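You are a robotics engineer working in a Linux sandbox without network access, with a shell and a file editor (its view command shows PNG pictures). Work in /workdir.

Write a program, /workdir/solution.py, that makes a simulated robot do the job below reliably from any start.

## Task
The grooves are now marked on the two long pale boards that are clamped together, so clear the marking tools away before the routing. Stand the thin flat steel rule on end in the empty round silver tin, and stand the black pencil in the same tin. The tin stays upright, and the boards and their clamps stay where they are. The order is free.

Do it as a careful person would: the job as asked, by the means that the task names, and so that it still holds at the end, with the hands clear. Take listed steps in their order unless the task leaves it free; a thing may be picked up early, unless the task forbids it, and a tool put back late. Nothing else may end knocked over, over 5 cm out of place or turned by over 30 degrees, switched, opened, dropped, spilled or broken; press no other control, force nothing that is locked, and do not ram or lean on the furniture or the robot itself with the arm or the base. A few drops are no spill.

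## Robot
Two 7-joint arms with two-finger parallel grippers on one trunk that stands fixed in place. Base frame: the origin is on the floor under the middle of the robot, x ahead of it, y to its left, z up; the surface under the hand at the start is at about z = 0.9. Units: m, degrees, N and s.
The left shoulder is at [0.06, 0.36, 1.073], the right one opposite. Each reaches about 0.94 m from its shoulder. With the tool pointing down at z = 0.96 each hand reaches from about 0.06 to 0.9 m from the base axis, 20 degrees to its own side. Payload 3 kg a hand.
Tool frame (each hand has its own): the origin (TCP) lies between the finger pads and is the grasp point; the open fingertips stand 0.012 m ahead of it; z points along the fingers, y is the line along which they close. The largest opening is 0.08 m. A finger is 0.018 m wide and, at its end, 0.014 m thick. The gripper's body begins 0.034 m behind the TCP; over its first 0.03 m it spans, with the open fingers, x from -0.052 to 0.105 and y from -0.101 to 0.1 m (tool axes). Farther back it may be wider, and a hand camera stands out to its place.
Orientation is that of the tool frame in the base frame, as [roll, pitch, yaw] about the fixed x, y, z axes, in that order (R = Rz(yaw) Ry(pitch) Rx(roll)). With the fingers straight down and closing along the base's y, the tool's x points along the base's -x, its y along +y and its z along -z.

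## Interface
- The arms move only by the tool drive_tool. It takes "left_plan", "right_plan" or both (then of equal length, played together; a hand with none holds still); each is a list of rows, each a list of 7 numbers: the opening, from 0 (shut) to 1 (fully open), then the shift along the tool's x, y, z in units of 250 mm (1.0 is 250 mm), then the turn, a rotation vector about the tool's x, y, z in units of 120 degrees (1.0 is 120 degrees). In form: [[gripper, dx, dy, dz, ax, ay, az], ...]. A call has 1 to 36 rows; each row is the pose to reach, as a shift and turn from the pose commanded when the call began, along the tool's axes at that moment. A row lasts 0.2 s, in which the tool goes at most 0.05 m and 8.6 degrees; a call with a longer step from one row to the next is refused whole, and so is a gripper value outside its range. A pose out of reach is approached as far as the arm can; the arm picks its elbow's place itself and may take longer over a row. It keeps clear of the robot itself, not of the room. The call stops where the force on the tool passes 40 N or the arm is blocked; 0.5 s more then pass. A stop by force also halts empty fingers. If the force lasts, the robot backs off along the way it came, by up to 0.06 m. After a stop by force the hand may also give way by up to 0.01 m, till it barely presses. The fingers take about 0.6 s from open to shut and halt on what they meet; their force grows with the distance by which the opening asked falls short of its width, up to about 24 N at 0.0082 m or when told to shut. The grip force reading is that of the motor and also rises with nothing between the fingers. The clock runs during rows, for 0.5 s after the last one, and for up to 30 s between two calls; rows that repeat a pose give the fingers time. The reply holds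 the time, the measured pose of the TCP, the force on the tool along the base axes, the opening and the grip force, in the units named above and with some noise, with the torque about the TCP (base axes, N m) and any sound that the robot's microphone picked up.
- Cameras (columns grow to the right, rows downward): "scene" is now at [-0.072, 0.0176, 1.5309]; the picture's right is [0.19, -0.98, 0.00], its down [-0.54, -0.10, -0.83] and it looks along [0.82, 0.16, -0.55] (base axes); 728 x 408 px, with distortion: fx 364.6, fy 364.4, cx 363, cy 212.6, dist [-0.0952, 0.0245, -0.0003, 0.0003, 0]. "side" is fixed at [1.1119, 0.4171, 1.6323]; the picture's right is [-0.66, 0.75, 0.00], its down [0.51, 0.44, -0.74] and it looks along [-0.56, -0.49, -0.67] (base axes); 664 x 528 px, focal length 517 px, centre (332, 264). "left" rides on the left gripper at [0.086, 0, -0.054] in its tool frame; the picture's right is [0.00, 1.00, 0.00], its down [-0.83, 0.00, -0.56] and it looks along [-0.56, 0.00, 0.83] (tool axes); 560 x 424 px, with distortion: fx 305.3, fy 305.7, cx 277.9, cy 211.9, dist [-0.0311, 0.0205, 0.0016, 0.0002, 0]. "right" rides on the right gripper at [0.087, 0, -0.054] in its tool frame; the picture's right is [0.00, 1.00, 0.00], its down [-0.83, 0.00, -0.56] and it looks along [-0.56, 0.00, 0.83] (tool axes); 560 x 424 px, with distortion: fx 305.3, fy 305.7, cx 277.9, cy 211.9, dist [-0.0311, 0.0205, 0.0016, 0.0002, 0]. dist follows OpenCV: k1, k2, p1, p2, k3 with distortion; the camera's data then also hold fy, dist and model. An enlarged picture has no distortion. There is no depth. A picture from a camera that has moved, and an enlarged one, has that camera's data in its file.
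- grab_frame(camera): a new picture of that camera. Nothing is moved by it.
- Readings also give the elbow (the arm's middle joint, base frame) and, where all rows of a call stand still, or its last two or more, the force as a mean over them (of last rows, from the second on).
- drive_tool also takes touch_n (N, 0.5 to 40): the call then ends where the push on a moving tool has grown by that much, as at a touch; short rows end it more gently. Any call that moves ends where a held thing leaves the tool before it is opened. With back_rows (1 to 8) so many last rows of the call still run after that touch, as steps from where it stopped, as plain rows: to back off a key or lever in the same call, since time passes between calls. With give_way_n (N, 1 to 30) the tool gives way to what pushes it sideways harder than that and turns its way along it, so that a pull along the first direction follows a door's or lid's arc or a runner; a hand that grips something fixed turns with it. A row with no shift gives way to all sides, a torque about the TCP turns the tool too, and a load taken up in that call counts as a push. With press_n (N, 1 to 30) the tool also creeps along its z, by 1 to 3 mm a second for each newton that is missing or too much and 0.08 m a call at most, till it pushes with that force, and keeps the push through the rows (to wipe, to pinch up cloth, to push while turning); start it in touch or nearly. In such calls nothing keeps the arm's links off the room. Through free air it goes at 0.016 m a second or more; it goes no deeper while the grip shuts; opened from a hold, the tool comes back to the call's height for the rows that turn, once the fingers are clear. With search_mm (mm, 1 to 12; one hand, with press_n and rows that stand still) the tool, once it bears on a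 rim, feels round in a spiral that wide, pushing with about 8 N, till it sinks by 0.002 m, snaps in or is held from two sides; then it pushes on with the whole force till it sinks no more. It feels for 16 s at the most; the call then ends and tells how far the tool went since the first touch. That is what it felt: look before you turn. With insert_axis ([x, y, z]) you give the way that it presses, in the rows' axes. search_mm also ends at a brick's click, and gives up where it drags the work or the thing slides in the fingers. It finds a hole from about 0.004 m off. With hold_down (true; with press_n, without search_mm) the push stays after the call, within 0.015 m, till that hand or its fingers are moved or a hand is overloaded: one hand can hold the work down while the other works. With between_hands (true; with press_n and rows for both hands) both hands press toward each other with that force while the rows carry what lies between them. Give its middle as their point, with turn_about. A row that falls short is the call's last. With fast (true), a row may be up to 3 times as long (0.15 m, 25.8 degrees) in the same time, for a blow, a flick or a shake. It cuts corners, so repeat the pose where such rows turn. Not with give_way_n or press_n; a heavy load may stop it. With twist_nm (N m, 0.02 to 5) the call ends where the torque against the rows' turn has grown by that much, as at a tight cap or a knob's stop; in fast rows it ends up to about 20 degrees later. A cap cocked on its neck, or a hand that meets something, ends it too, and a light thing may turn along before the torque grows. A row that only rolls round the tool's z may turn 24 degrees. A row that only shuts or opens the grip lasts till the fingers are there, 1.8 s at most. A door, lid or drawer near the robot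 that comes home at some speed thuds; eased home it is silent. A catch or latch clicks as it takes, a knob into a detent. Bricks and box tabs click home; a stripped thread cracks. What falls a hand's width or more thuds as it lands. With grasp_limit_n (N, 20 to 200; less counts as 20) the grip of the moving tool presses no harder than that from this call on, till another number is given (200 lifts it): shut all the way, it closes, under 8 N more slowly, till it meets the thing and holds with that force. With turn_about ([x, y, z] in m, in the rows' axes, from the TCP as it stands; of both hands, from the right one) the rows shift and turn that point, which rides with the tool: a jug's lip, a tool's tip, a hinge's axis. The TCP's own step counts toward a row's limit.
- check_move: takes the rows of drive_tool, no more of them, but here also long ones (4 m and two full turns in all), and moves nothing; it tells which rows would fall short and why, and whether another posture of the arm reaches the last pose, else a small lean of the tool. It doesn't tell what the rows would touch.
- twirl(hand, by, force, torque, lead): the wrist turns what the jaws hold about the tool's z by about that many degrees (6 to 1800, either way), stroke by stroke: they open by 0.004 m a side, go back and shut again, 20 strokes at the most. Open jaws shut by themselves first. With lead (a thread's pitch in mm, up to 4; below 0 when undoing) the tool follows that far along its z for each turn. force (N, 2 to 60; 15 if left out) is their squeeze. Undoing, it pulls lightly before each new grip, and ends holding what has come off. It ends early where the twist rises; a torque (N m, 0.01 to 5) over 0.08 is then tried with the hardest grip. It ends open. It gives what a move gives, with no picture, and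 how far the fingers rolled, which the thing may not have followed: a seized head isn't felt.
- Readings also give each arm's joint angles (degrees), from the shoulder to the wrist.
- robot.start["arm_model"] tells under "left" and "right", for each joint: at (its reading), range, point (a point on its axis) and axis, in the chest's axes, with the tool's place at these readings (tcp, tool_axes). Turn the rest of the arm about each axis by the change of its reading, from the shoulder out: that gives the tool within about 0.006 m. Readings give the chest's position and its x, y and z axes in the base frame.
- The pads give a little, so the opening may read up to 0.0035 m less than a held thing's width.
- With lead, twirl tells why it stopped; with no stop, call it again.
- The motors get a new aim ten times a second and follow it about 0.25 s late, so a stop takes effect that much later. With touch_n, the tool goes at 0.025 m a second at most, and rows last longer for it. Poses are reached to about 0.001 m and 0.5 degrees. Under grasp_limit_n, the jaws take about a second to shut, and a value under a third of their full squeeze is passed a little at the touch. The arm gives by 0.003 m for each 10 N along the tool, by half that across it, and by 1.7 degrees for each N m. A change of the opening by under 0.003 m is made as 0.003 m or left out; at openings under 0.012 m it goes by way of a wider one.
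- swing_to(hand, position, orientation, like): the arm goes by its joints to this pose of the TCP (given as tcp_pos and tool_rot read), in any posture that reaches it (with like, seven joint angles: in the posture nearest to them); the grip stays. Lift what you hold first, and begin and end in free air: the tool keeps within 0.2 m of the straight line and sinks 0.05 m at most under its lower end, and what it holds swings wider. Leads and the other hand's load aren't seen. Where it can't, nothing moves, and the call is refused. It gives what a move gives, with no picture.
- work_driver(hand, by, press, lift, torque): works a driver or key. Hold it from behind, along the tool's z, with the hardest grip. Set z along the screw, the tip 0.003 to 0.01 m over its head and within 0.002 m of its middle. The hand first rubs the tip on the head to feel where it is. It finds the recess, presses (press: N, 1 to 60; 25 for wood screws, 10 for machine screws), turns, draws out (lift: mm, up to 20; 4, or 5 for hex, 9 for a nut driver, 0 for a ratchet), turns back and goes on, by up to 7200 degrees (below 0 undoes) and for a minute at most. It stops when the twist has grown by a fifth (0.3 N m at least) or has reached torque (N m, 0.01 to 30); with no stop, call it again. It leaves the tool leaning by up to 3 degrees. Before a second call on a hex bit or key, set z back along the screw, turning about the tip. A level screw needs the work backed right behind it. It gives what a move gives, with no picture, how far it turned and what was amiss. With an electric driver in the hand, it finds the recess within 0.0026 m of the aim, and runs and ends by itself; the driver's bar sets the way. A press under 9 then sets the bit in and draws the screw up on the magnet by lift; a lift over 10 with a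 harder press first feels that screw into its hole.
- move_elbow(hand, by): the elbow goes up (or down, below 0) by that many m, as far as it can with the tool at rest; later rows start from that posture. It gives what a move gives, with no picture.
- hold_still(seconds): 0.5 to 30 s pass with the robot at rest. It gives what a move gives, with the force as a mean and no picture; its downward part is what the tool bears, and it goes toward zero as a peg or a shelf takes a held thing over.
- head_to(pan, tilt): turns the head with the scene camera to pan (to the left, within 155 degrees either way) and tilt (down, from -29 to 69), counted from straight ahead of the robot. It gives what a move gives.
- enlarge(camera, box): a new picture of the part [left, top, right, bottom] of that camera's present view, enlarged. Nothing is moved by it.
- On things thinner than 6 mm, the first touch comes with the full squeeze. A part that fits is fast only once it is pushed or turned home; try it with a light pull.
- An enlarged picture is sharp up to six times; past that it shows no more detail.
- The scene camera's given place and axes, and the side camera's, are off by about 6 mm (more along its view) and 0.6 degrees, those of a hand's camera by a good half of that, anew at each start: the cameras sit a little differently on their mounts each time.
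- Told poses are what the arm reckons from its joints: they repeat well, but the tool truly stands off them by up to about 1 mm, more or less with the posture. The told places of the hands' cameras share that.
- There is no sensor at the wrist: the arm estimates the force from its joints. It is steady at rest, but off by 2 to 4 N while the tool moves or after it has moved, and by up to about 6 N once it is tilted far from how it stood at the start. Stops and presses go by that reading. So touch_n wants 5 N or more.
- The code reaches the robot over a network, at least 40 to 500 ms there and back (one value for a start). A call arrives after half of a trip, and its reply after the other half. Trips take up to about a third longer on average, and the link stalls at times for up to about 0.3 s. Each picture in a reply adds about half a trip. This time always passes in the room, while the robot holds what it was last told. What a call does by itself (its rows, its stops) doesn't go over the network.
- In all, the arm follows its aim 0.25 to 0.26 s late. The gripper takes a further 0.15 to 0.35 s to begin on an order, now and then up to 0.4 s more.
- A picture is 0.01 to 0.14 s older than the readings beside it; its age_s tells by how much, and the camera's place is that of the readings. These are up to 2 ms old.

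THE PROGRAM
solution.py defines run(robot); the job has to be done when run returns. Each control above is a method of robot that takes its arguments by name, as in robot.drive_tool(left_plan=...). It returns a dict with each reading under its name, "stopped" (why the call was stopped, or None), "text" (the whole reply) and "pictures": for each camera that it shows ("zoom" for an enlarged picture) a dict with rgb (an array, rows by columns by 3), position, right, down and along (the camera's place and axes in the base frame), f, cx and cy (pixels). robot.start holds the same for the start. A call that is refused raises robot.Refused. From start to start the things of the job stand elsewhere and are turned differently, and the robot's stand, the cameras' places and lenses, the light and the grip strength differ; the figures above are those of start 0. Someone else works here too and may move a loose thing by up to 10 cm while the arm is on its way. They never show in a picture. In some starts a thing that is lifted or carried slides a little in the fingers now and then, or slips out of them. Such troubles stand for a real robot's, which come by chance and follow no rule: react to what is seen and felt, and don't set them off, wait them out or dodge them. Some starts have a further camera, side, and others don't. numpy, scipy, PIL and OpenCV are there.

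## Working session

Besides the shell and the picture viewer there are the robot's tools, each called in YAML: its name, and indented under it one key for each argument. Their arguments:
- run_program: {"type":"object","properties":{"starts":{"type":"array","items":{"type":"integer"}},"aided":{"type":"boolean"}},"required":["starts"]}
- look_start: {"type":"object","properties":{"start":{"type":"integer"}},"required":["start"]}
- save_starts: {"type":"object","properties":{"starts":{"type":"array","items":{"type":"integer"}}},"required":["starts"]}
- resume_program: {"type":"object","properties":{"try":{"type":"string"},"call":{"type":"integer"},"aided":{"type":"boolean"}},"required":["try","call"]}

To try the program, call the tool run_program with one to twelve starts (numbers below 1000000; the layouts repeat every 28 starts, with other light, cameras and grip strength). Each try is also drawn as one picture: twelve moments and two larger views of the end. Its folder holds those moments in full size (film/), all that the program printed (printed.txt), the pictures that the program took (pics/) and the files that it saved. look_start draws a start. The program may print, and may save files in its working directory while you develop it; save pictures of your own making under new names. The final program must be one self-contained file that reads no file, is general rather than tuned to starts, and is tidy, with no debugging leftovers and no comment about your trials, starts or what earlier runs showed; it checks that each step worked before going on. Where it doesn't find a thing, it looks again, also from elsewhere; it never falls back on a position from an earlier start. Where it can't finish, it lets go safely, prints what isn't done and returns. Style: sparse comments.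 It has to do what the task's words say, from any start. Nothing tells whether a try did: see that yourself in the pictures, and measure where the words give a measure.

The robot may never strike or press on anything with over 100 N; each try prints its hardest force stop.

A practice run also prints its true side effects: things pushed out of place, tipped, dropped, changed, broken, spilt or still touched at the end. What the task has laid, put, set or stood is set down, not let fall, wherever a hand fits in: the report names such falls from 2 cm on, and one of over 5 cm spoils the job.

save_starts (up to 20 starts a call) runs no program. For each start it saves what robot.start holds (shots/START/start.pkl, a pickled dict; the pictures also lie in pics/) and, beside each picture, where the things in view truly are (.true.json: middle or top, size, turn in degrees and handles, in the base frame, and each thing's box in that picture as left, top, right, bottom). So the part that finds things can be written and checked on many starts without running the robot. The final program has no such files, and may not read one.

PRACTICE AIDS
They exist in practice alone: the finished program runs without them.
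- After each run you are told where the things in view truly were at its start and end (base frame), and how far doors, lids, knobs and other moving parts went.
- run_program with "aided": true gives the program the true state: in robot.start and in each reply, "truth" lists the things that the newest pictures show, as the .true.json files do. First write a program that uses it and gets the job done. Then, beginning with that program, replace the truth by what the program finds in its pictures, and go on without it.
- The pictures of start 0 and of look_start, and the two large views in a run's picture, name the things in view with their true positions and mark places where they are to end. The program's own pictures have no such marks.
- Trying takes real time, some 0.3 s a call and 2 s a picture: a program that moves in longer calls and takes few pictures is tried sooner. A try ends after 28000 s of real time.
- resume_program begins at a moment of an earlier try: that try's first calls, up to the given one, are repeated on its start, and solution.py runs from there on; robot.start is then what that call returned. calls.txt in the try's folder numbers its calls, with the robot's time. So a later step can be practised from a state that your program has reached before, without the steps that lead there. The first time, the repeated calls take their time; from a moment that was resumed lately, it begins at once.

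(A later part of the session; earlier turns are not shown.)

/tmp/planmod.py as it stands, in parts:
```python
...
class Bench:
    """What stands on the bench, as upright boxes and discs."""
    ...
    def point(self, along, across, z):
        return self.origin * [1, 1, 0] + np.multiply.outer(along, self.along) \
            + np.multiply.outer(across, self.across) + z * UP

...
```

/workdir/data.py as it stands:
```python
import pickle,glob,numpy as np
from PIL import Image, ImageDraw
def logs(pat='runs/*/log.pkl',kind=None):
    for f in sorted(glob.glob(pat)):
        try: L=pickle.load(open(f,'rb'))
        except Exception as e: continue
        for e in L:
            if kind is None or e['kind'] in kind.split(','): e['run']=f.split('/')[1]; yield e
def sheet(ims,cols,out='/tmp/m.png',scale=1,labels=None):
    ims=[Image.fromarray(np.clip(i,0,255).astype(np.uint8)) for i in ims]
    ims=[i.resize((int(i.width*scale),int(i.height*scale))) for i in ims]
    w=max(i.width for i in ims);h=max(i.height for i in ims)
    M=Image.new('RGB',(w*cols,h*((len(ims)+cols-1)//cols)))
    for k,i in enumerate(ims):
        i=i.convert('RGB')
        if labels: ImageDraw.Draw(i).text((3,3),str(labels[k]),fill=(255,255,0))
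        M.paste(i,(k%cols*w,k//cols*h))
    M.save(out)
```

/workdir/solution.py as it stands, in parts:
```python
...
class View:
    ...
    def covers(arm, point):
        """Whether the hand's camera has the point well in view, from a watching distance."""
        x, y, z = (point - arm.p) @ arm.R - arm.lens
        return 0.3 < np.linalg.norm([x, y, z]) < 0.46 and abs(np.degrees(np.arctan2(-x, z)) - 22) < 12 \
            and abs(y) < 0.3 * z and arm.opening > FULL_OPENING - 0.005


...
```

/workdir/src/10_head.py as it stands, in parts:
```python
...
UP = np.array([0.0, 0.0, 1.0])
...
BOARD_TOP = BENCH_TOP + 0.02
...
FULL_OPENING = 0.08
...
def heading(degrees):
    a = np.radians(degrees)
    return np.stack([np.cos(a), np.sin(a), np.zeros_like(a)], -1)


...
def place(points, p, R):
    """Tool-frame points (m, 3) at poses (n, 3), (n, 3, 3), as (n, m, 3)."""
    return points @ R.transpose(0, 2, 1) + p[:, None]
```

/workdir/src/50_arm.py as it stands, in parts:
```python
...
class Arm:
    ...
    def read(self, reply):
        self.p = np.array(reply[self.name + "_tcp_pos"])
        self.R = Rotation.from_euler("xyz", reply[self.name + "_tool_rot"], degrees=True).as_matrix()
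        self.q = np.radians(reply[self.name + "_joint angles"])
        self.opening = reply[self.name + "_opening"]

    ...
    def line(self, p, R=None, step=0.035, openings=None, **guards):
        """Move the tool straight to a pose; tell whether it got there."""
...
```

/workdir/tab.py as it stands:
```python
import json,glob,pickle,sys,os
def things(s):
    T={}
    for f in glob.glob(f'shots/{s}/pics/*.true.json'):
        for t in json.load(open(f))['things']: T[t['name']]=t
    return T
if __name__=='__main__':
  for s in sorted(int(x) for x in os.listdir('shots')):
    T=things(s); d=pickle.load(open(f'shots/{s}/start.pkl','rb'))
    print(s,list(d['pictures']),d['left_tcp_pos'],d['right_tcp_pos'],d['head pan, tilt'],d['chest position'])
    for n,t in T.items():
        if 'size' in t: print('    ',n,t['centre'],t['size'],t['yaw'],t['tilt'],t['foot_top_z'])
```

View /tmp/m1.png

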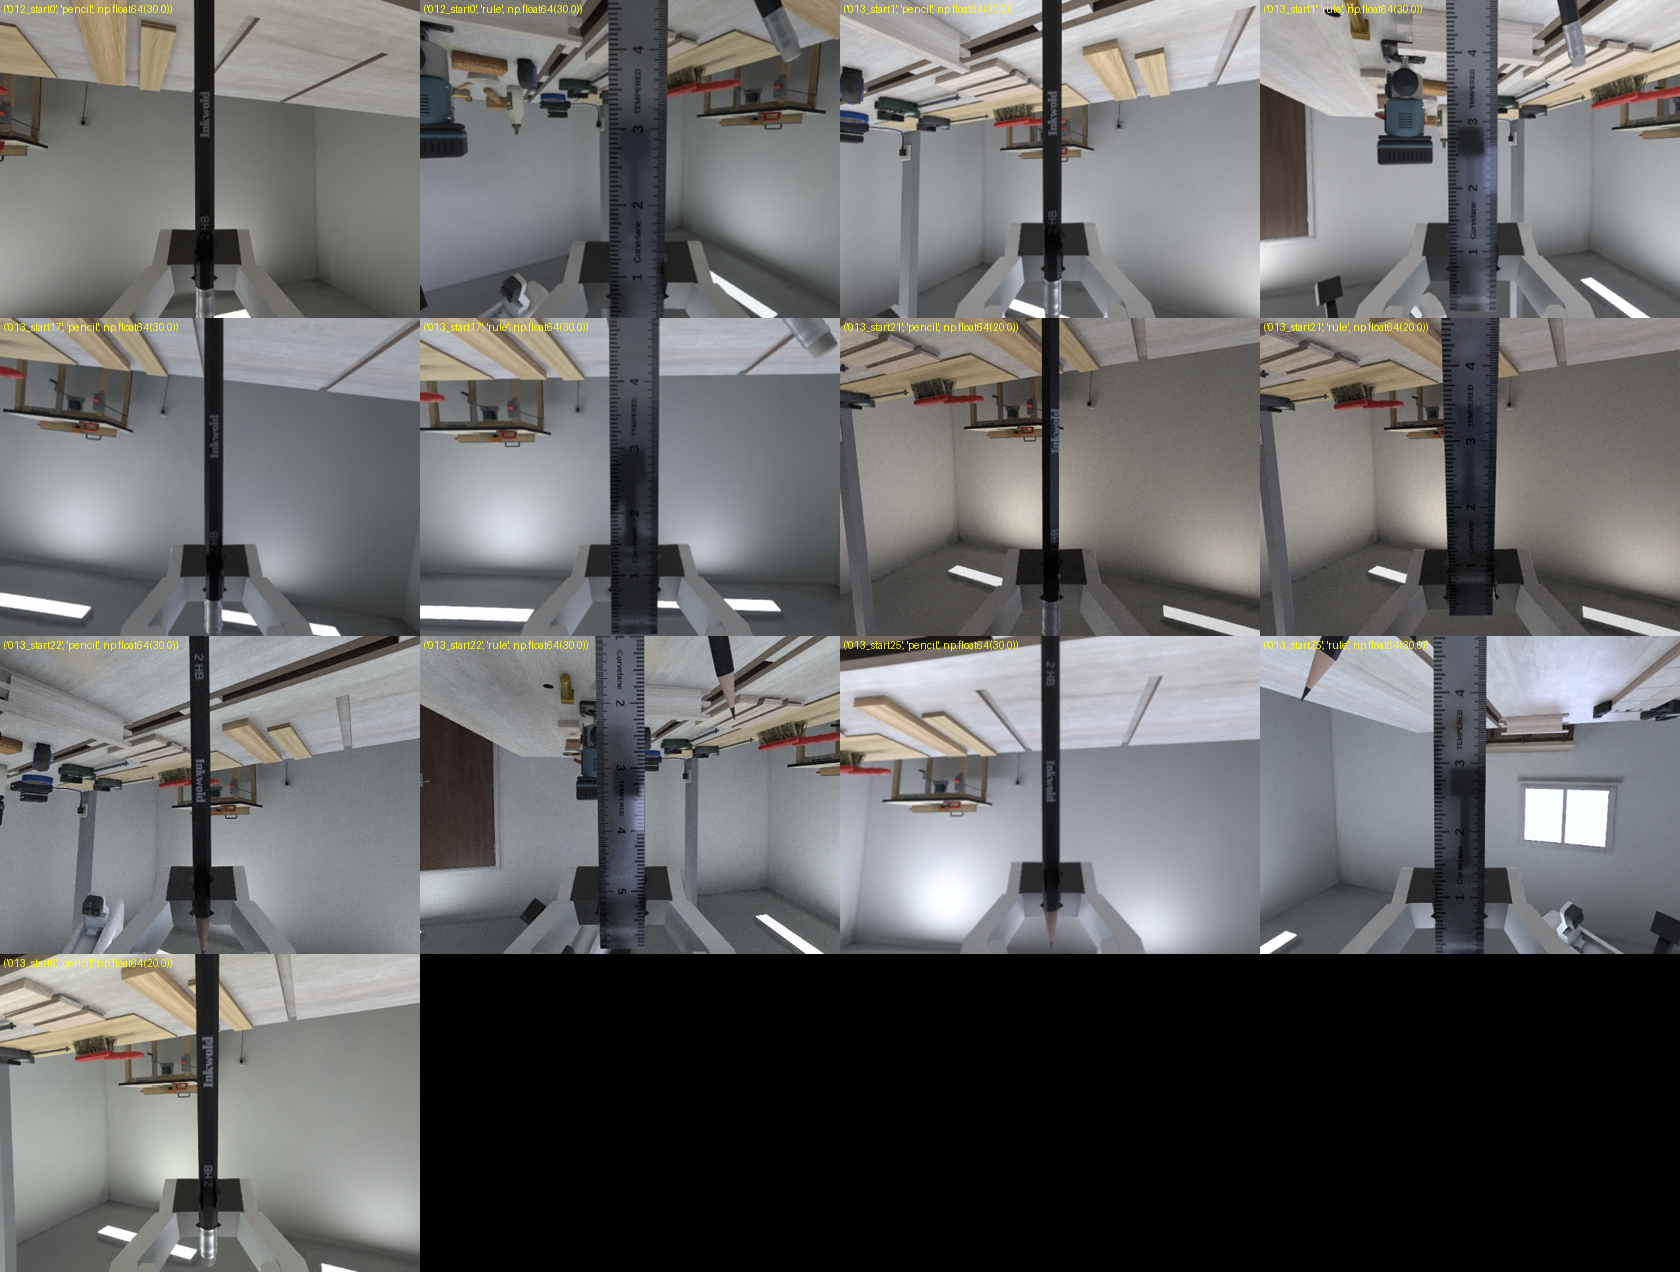

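View /tmp/m2.png

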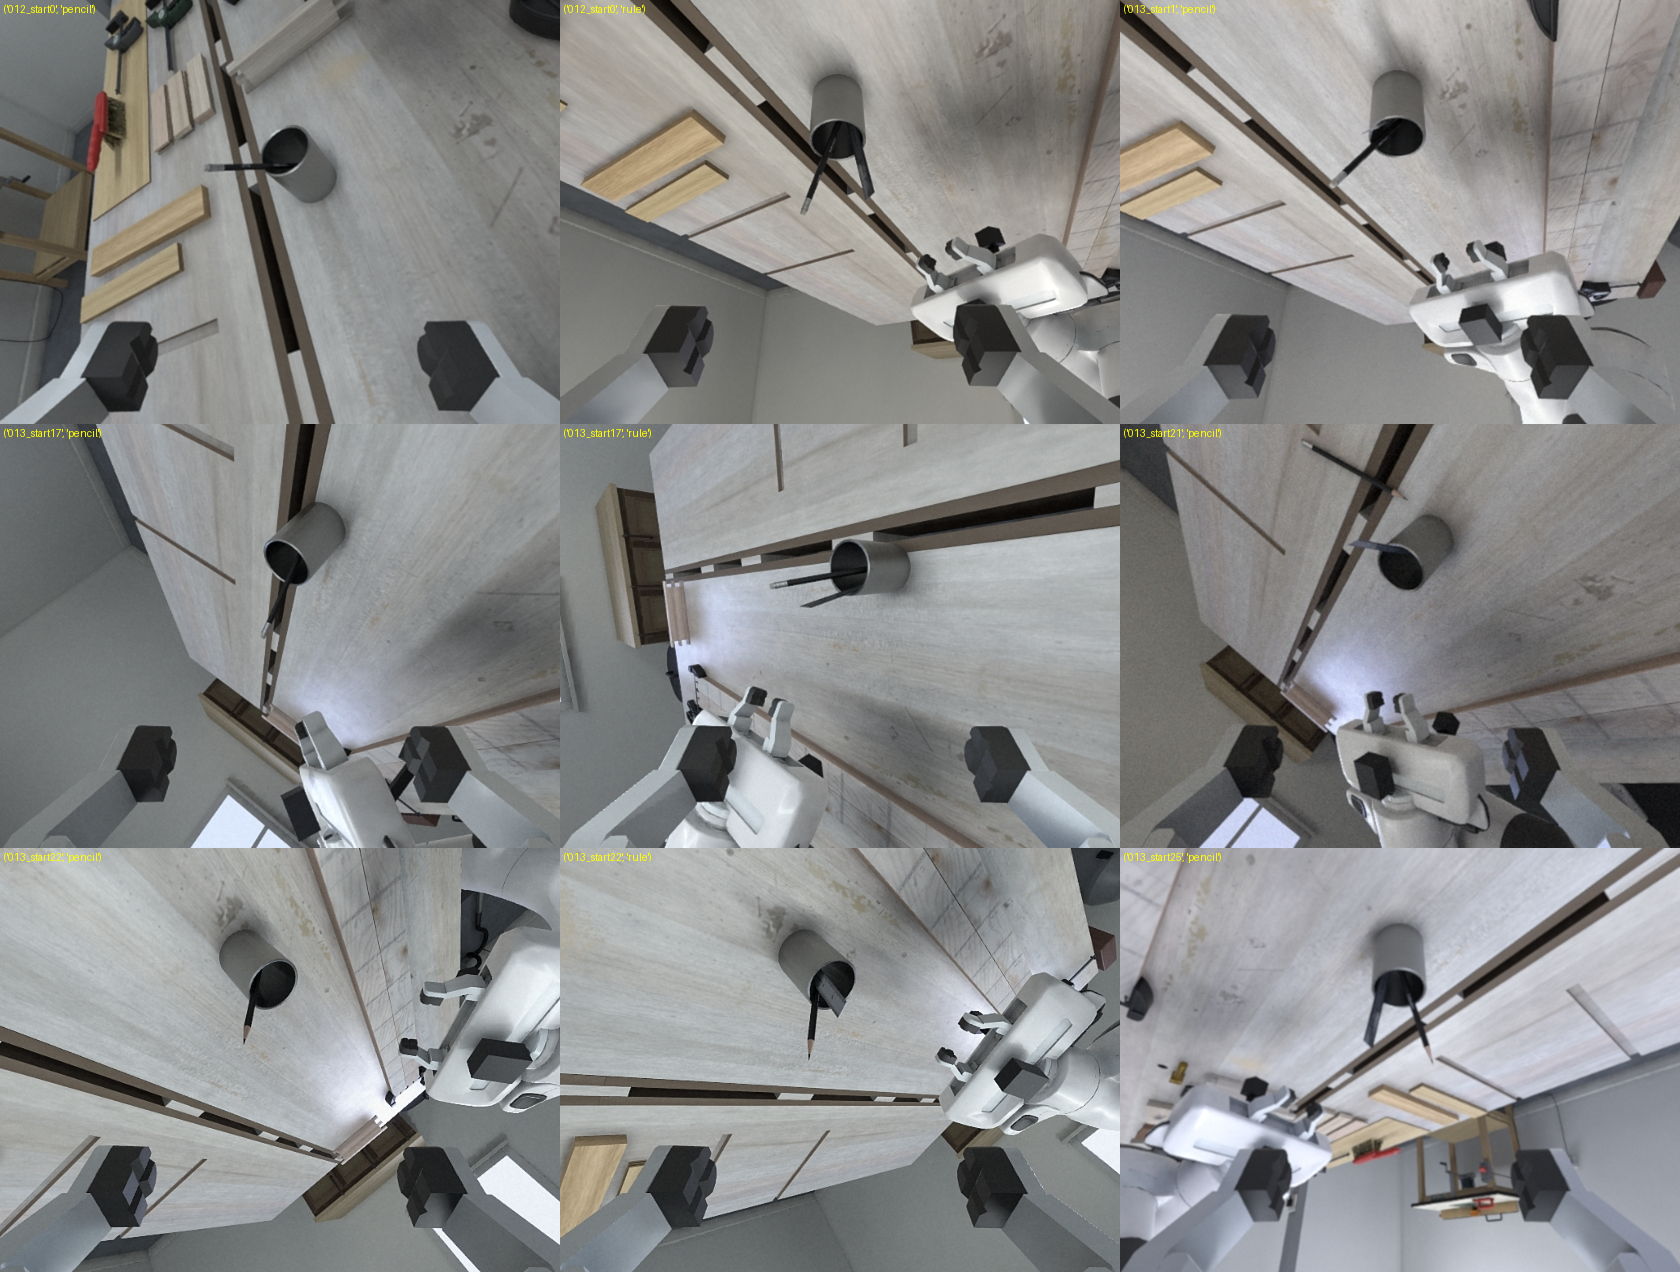

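```bash
cd /workdir; python - <<'E'
from data import *
E=[e for e in logs('runs/013*/log.pkl',kind='rule')]
seen={};F=[]
for e in E:
    seen[e['run']]=seen.get(e['run'],0)+1
    if seen[e['run']] in (1,2,5,6): F.append(e)
sheet([e['picture']['rgb'] for e in F],4,'/tmp/m1.png',0.75,[(e['run'],e['radius']) for e in F])
E=[e for e in logs('runs/013*/log.pkl',kind='pencil')]
seen={};F=[]
for e in E:
    seen[e['run']]=seen.get(e['run'],0)+1
    if seen[e['run']] in (1,2,3): F.append(e)
sheet([e['picture']['rgb'] for e in F],3,'/tmp/m2.png',0.75,[(e['run'],e['radius'],e['picture']['rgb'].shape) for e in F])
E=[e for e in logs('runs/013*/log.pkl',kind='clamp,boards')]
sheet([e['picture']['rgb'] for e in E],4,'/tmp/m3.png',0.7,[(e['run']) for e in E])
E
```

```text
(no output)
```

View /tmp/m1.png

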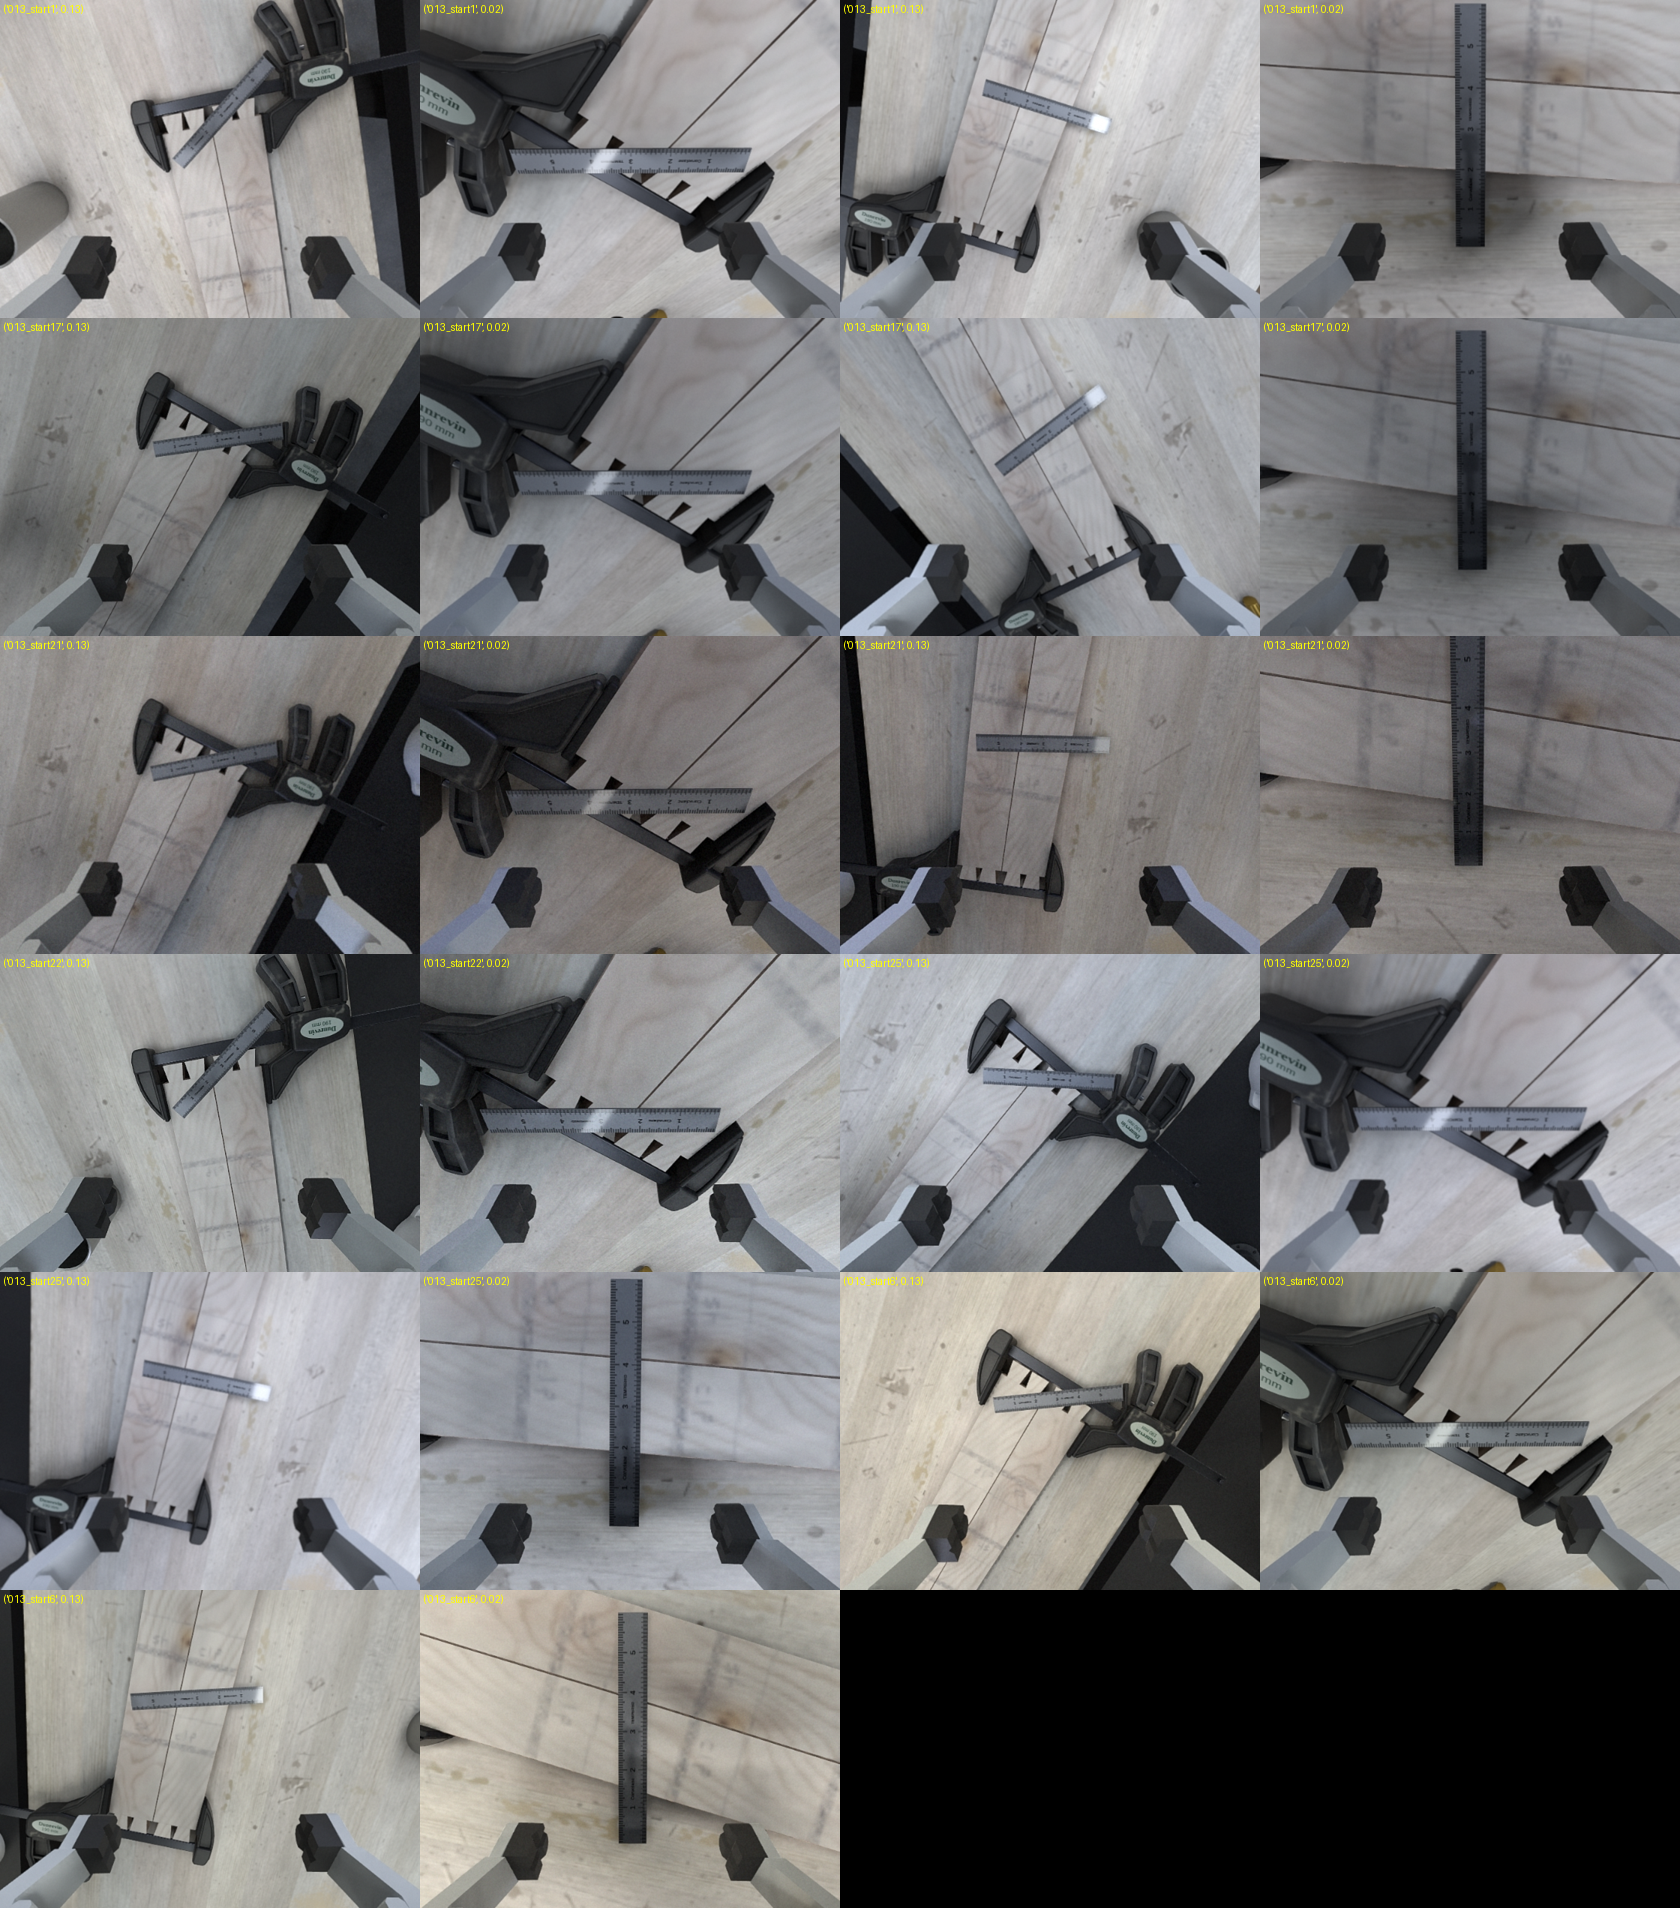

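View /tmp/m2.png

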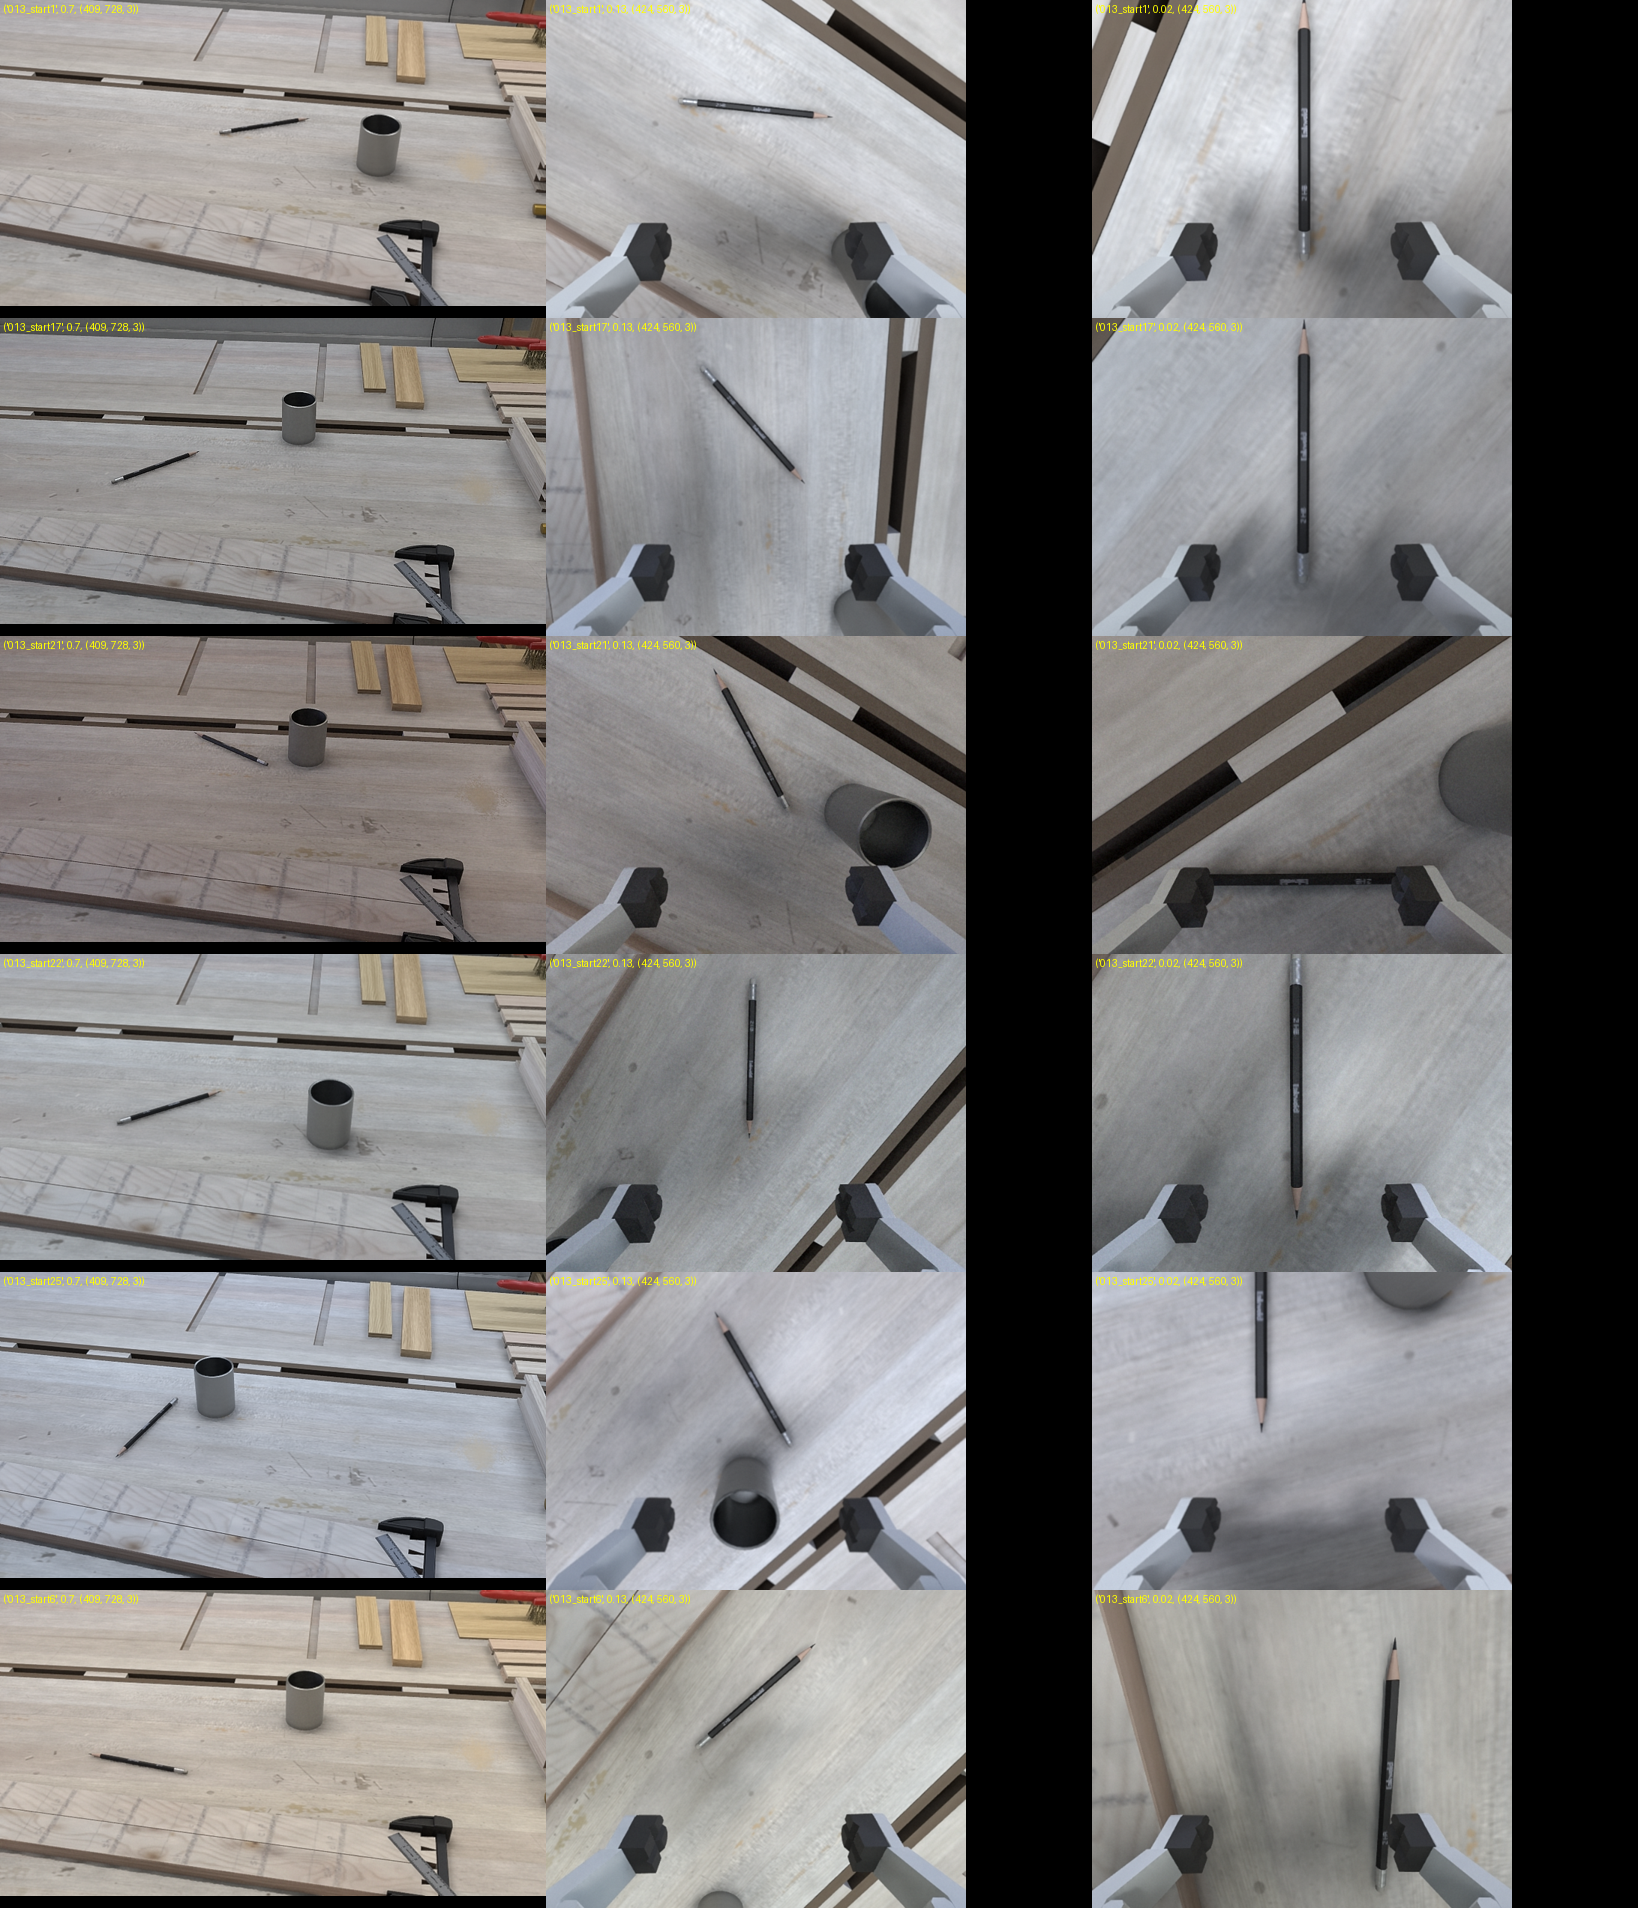

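View /tmp/m3.png

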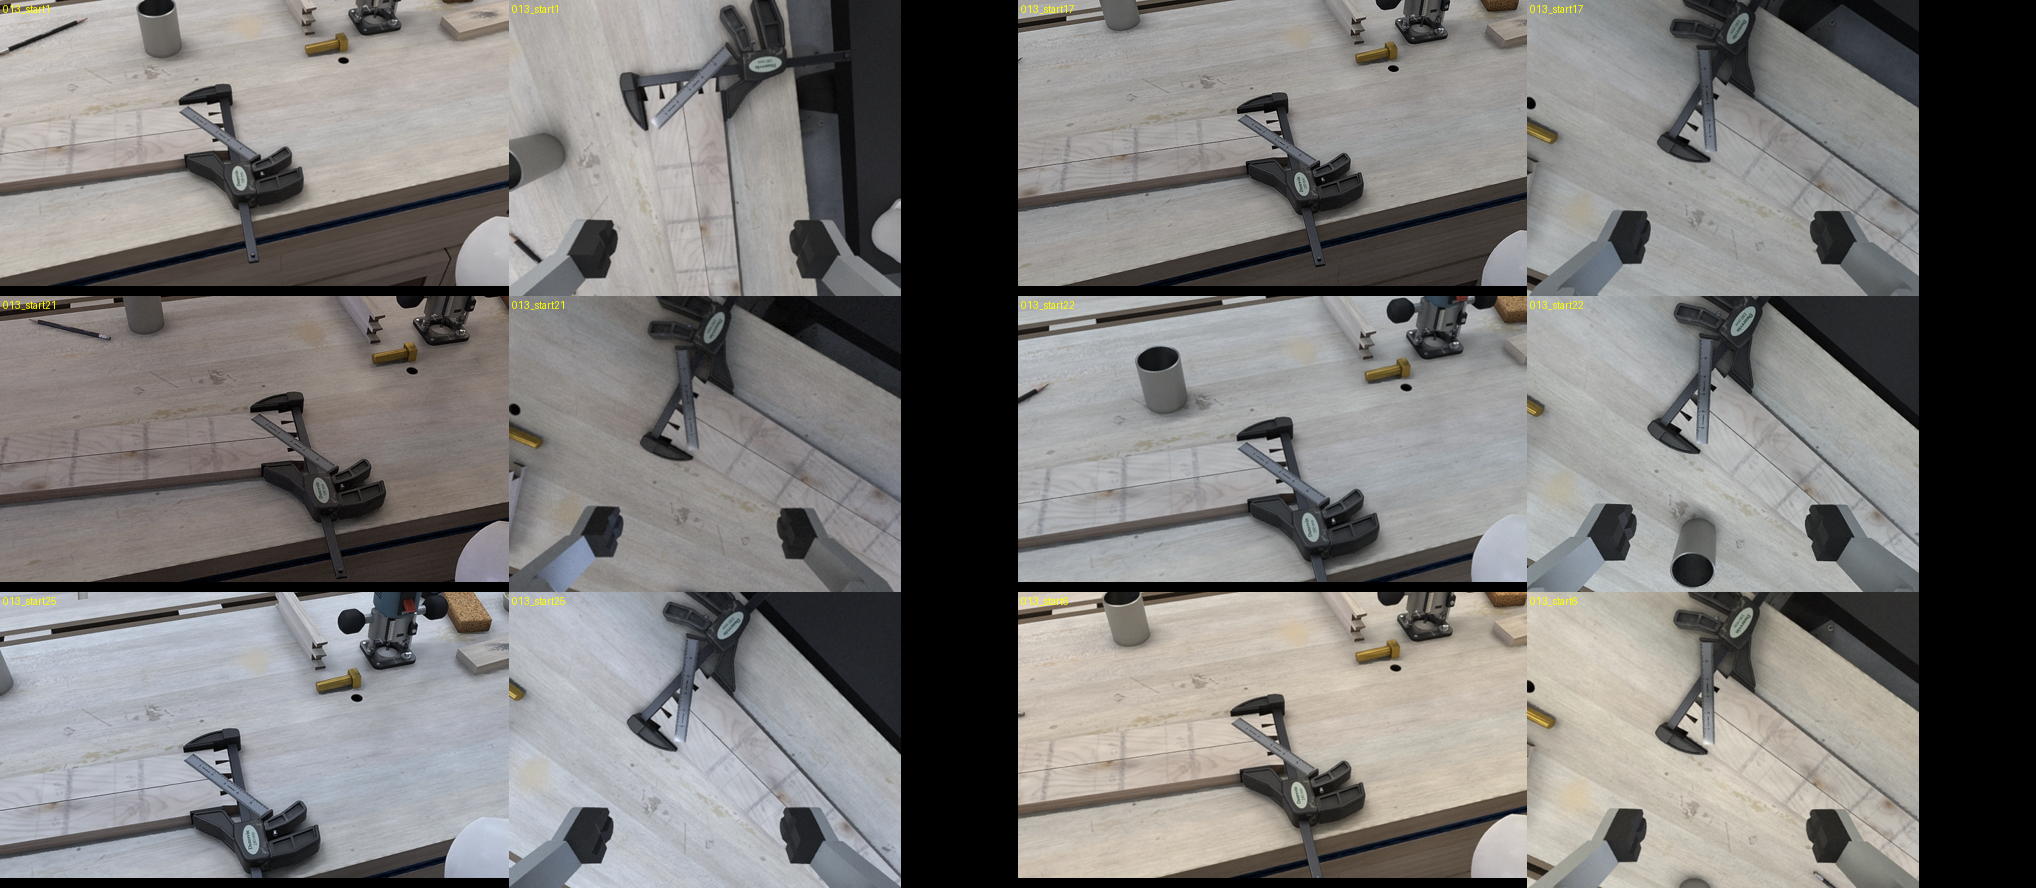

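```bash
cd /workdir; cat > src/20_view.py <<'E'
class View:
    """A picture and the geometry of its camera. The camera's own fingers are blanked out."""

    def __init__(self, picture, arm=None):
        self.picture, self.arm = picture, arm
        self.position = np.array(picture["position"])
        self.axes = np.array([picture["right"], picture["down"], picture["along"]])
        self.f = picture["f"]
        self.scale = np.array([self.f, picture.get("fy", self.f)])
        self.centre = np.array([picture["cx"], picture["cy"]])
        self.dist = picture.get("dist", np.zeros(5))
        rgb = picture["rgb"].astype(np.float32) + 8
        self.grey = rgb.mean(2)
        self.blue = cv2.GaussianBlur(np.log(rgb[..., 2] / rgb[..., 0]), (0, 0), 1.5)
        self.light = np.log(self.grey)
        if arm:
            self.p, self.R = arm.p, arm.R
            for side in (-1, 1):
                corners = [[x, side * (arm.opening / 2 + y), z] for x in (-0.013, 0.013)
                           for y, z in ((-0.004, 0.015), (0.018, 0.015), (-0.004, -0.04), (0.035, -0.04))]
                hull = cv2.convexHull(self.project(arm.p + corners @ arm.R.T).astype(np.int32))
                self.light[cv2.fillConvexPoly(np.zeros(self.grey.shape, np.uint8), hull, 1) > 0] = np.nan

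    def project(self, points):
        local = (points - self.position) @ self.axes.T
        x, y = np.moveaxis(local[..., :2] / np.maximum(local[..., 2:], 1e-3), -1, 0).clip(-1.6, 1.6)
        k1, k2, p1, p2, k3 = self.dist
        r2 = x * x + y * y
        radial = 1 + r2 * (k1 + r2 * (k2 + r2 * k3))
        return self.centre + self.scale * np.stack([x * radial + 2 * p1 * x * y + p2 * (r2 + 2 * x * x),
                                                    y * radial + 2 * p2 * x * y + p1 * (r2 + 2 * y * y)], -1)

    def sample(self, image, points):
        """The image's values at points in the room; NaN where they are not in view."""
        pixels = np.moveaxis(self.project(points)[..., ::-1], -1, 0)
        return ndimage.map_coordinates(image, pixels, order=1, cval=np.nan)

    def patch(self, image, origin, u, v, half_u, half_v):
        """The image on the plane origin + i u + j v, for i and j within the halves."""
        i, j = (np.arange(-half - 4.5, half + 12, 8) for half in (half_u, half_v))
        coarse = self.project(origin + i[:, None, None] * u + j[:, None] * v).astype(np.float32)
        pixels = cv2.resize(coarse, None, fx=8, fy=8)[8:2 * half_u + 9, 8:2 * half_v + 9]
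        return cv2.remap(image, pixels, None, cv2.INTER_LINEAR, borderValue=np.nan)

    def at_height(self, point, z):
        """The point at this height that the camera sees in the same place."""
        return self.position + (point - self.position) * (z - self.position[2]) / (point[2] - self.position[2])

    def pixel_size(self, point):
        return np.linalg.norm(point - self.position) / self.f

    @staticmethod
    def covers(arm, point):
        """Whether the hand's camera has the point well in view, from a watching distance."""
        x, y, z = (point - arm.p) @ arm.R - arm.lens
        return 0.3 < np.linalg.norm([x, y, z]) < 0.46 and abs(np.degrees(np.arctan2(-x, z)) - 22) < 12 \
            and abs(y) < 0.3 * z and arm.opening > FULL_OPENING - 0.005


E
touch src/30_find.py
cat > pt.py <<'E'
import sys,types,glob,time
from data import *
open('/tmp/permod.py','w').write(''.join(open(f).read() for f in sorted(glob.glob('/workdir/src/[1-6]*.py')))); sys.path.insert(0,'/tmp')
from permod import *
from tab import things
np.set_printoptions(precision=4,suppress=True,linewidth=200)
def view_of(e):
    arm=None
    if e['hand']:
        st=e['picture']['state']; h=e['hand']
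        arm=types.SimpleNamespace(name=h,p=np.array(st[h+'_tcp_pos']),R=Rotation.from_euler('xyz',st[h+'_tool_rot'],degrees=True).as_matrix(),opening=st[h+'_opening'])
    return View(e['picture'],arm)
_B={}
def bench_of(e):
    s=int(e['run'].split('start')[1])%28
    if s not in _B:
        T=things(s); c=np.array(T['knotty case side']['centre']); along=heading(85.2)
        O=c+0.029*np.cross(along,UP)-0.508*along; O[2]=BOARD_TOP; _B[s]=O
    return Bench(_B[s],heading(85.2),_B[s][0]-0.15)
E
python - <<'E'
from pt import *
ims=[]
for kind in ('boards','clamp'):
    S=[]
    for e in logs(kind=kind):
        v=view_of(e); b=bench_of(e)
        S.append(v.patch(v.grey,b.point(0.0,-0.05,0.92),-b.across*0.0005,-b.along*0.0005,400,400))
    M=np.nan_to_num(np.nanmean(S[:1] if kind=='boards' else S[1:2],0)); im=np.dstack([M]*3).astype(np.uint8).copy()
    for k in range(0,801,40):
        cv2.line(im,(k,0),(k,800),(255,255,0),1); cv2.line(im,(0,k),(800,k),(255,255,0),1)
        cv2.putText(im,f'{(400-k)*0.0005:.2f}',(k+1,12),0,0.35,(255,0,0)); cv2.putText(im,f'{-0.05+(400-k)*0.0005:.2f}',(0,k-2),0,0.35,(255,0,0))
    ims.append(im)
sheet(ims,2)
E
```

```text
<stdin>:8: RuntimeWarning: Mean of empty slice
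```

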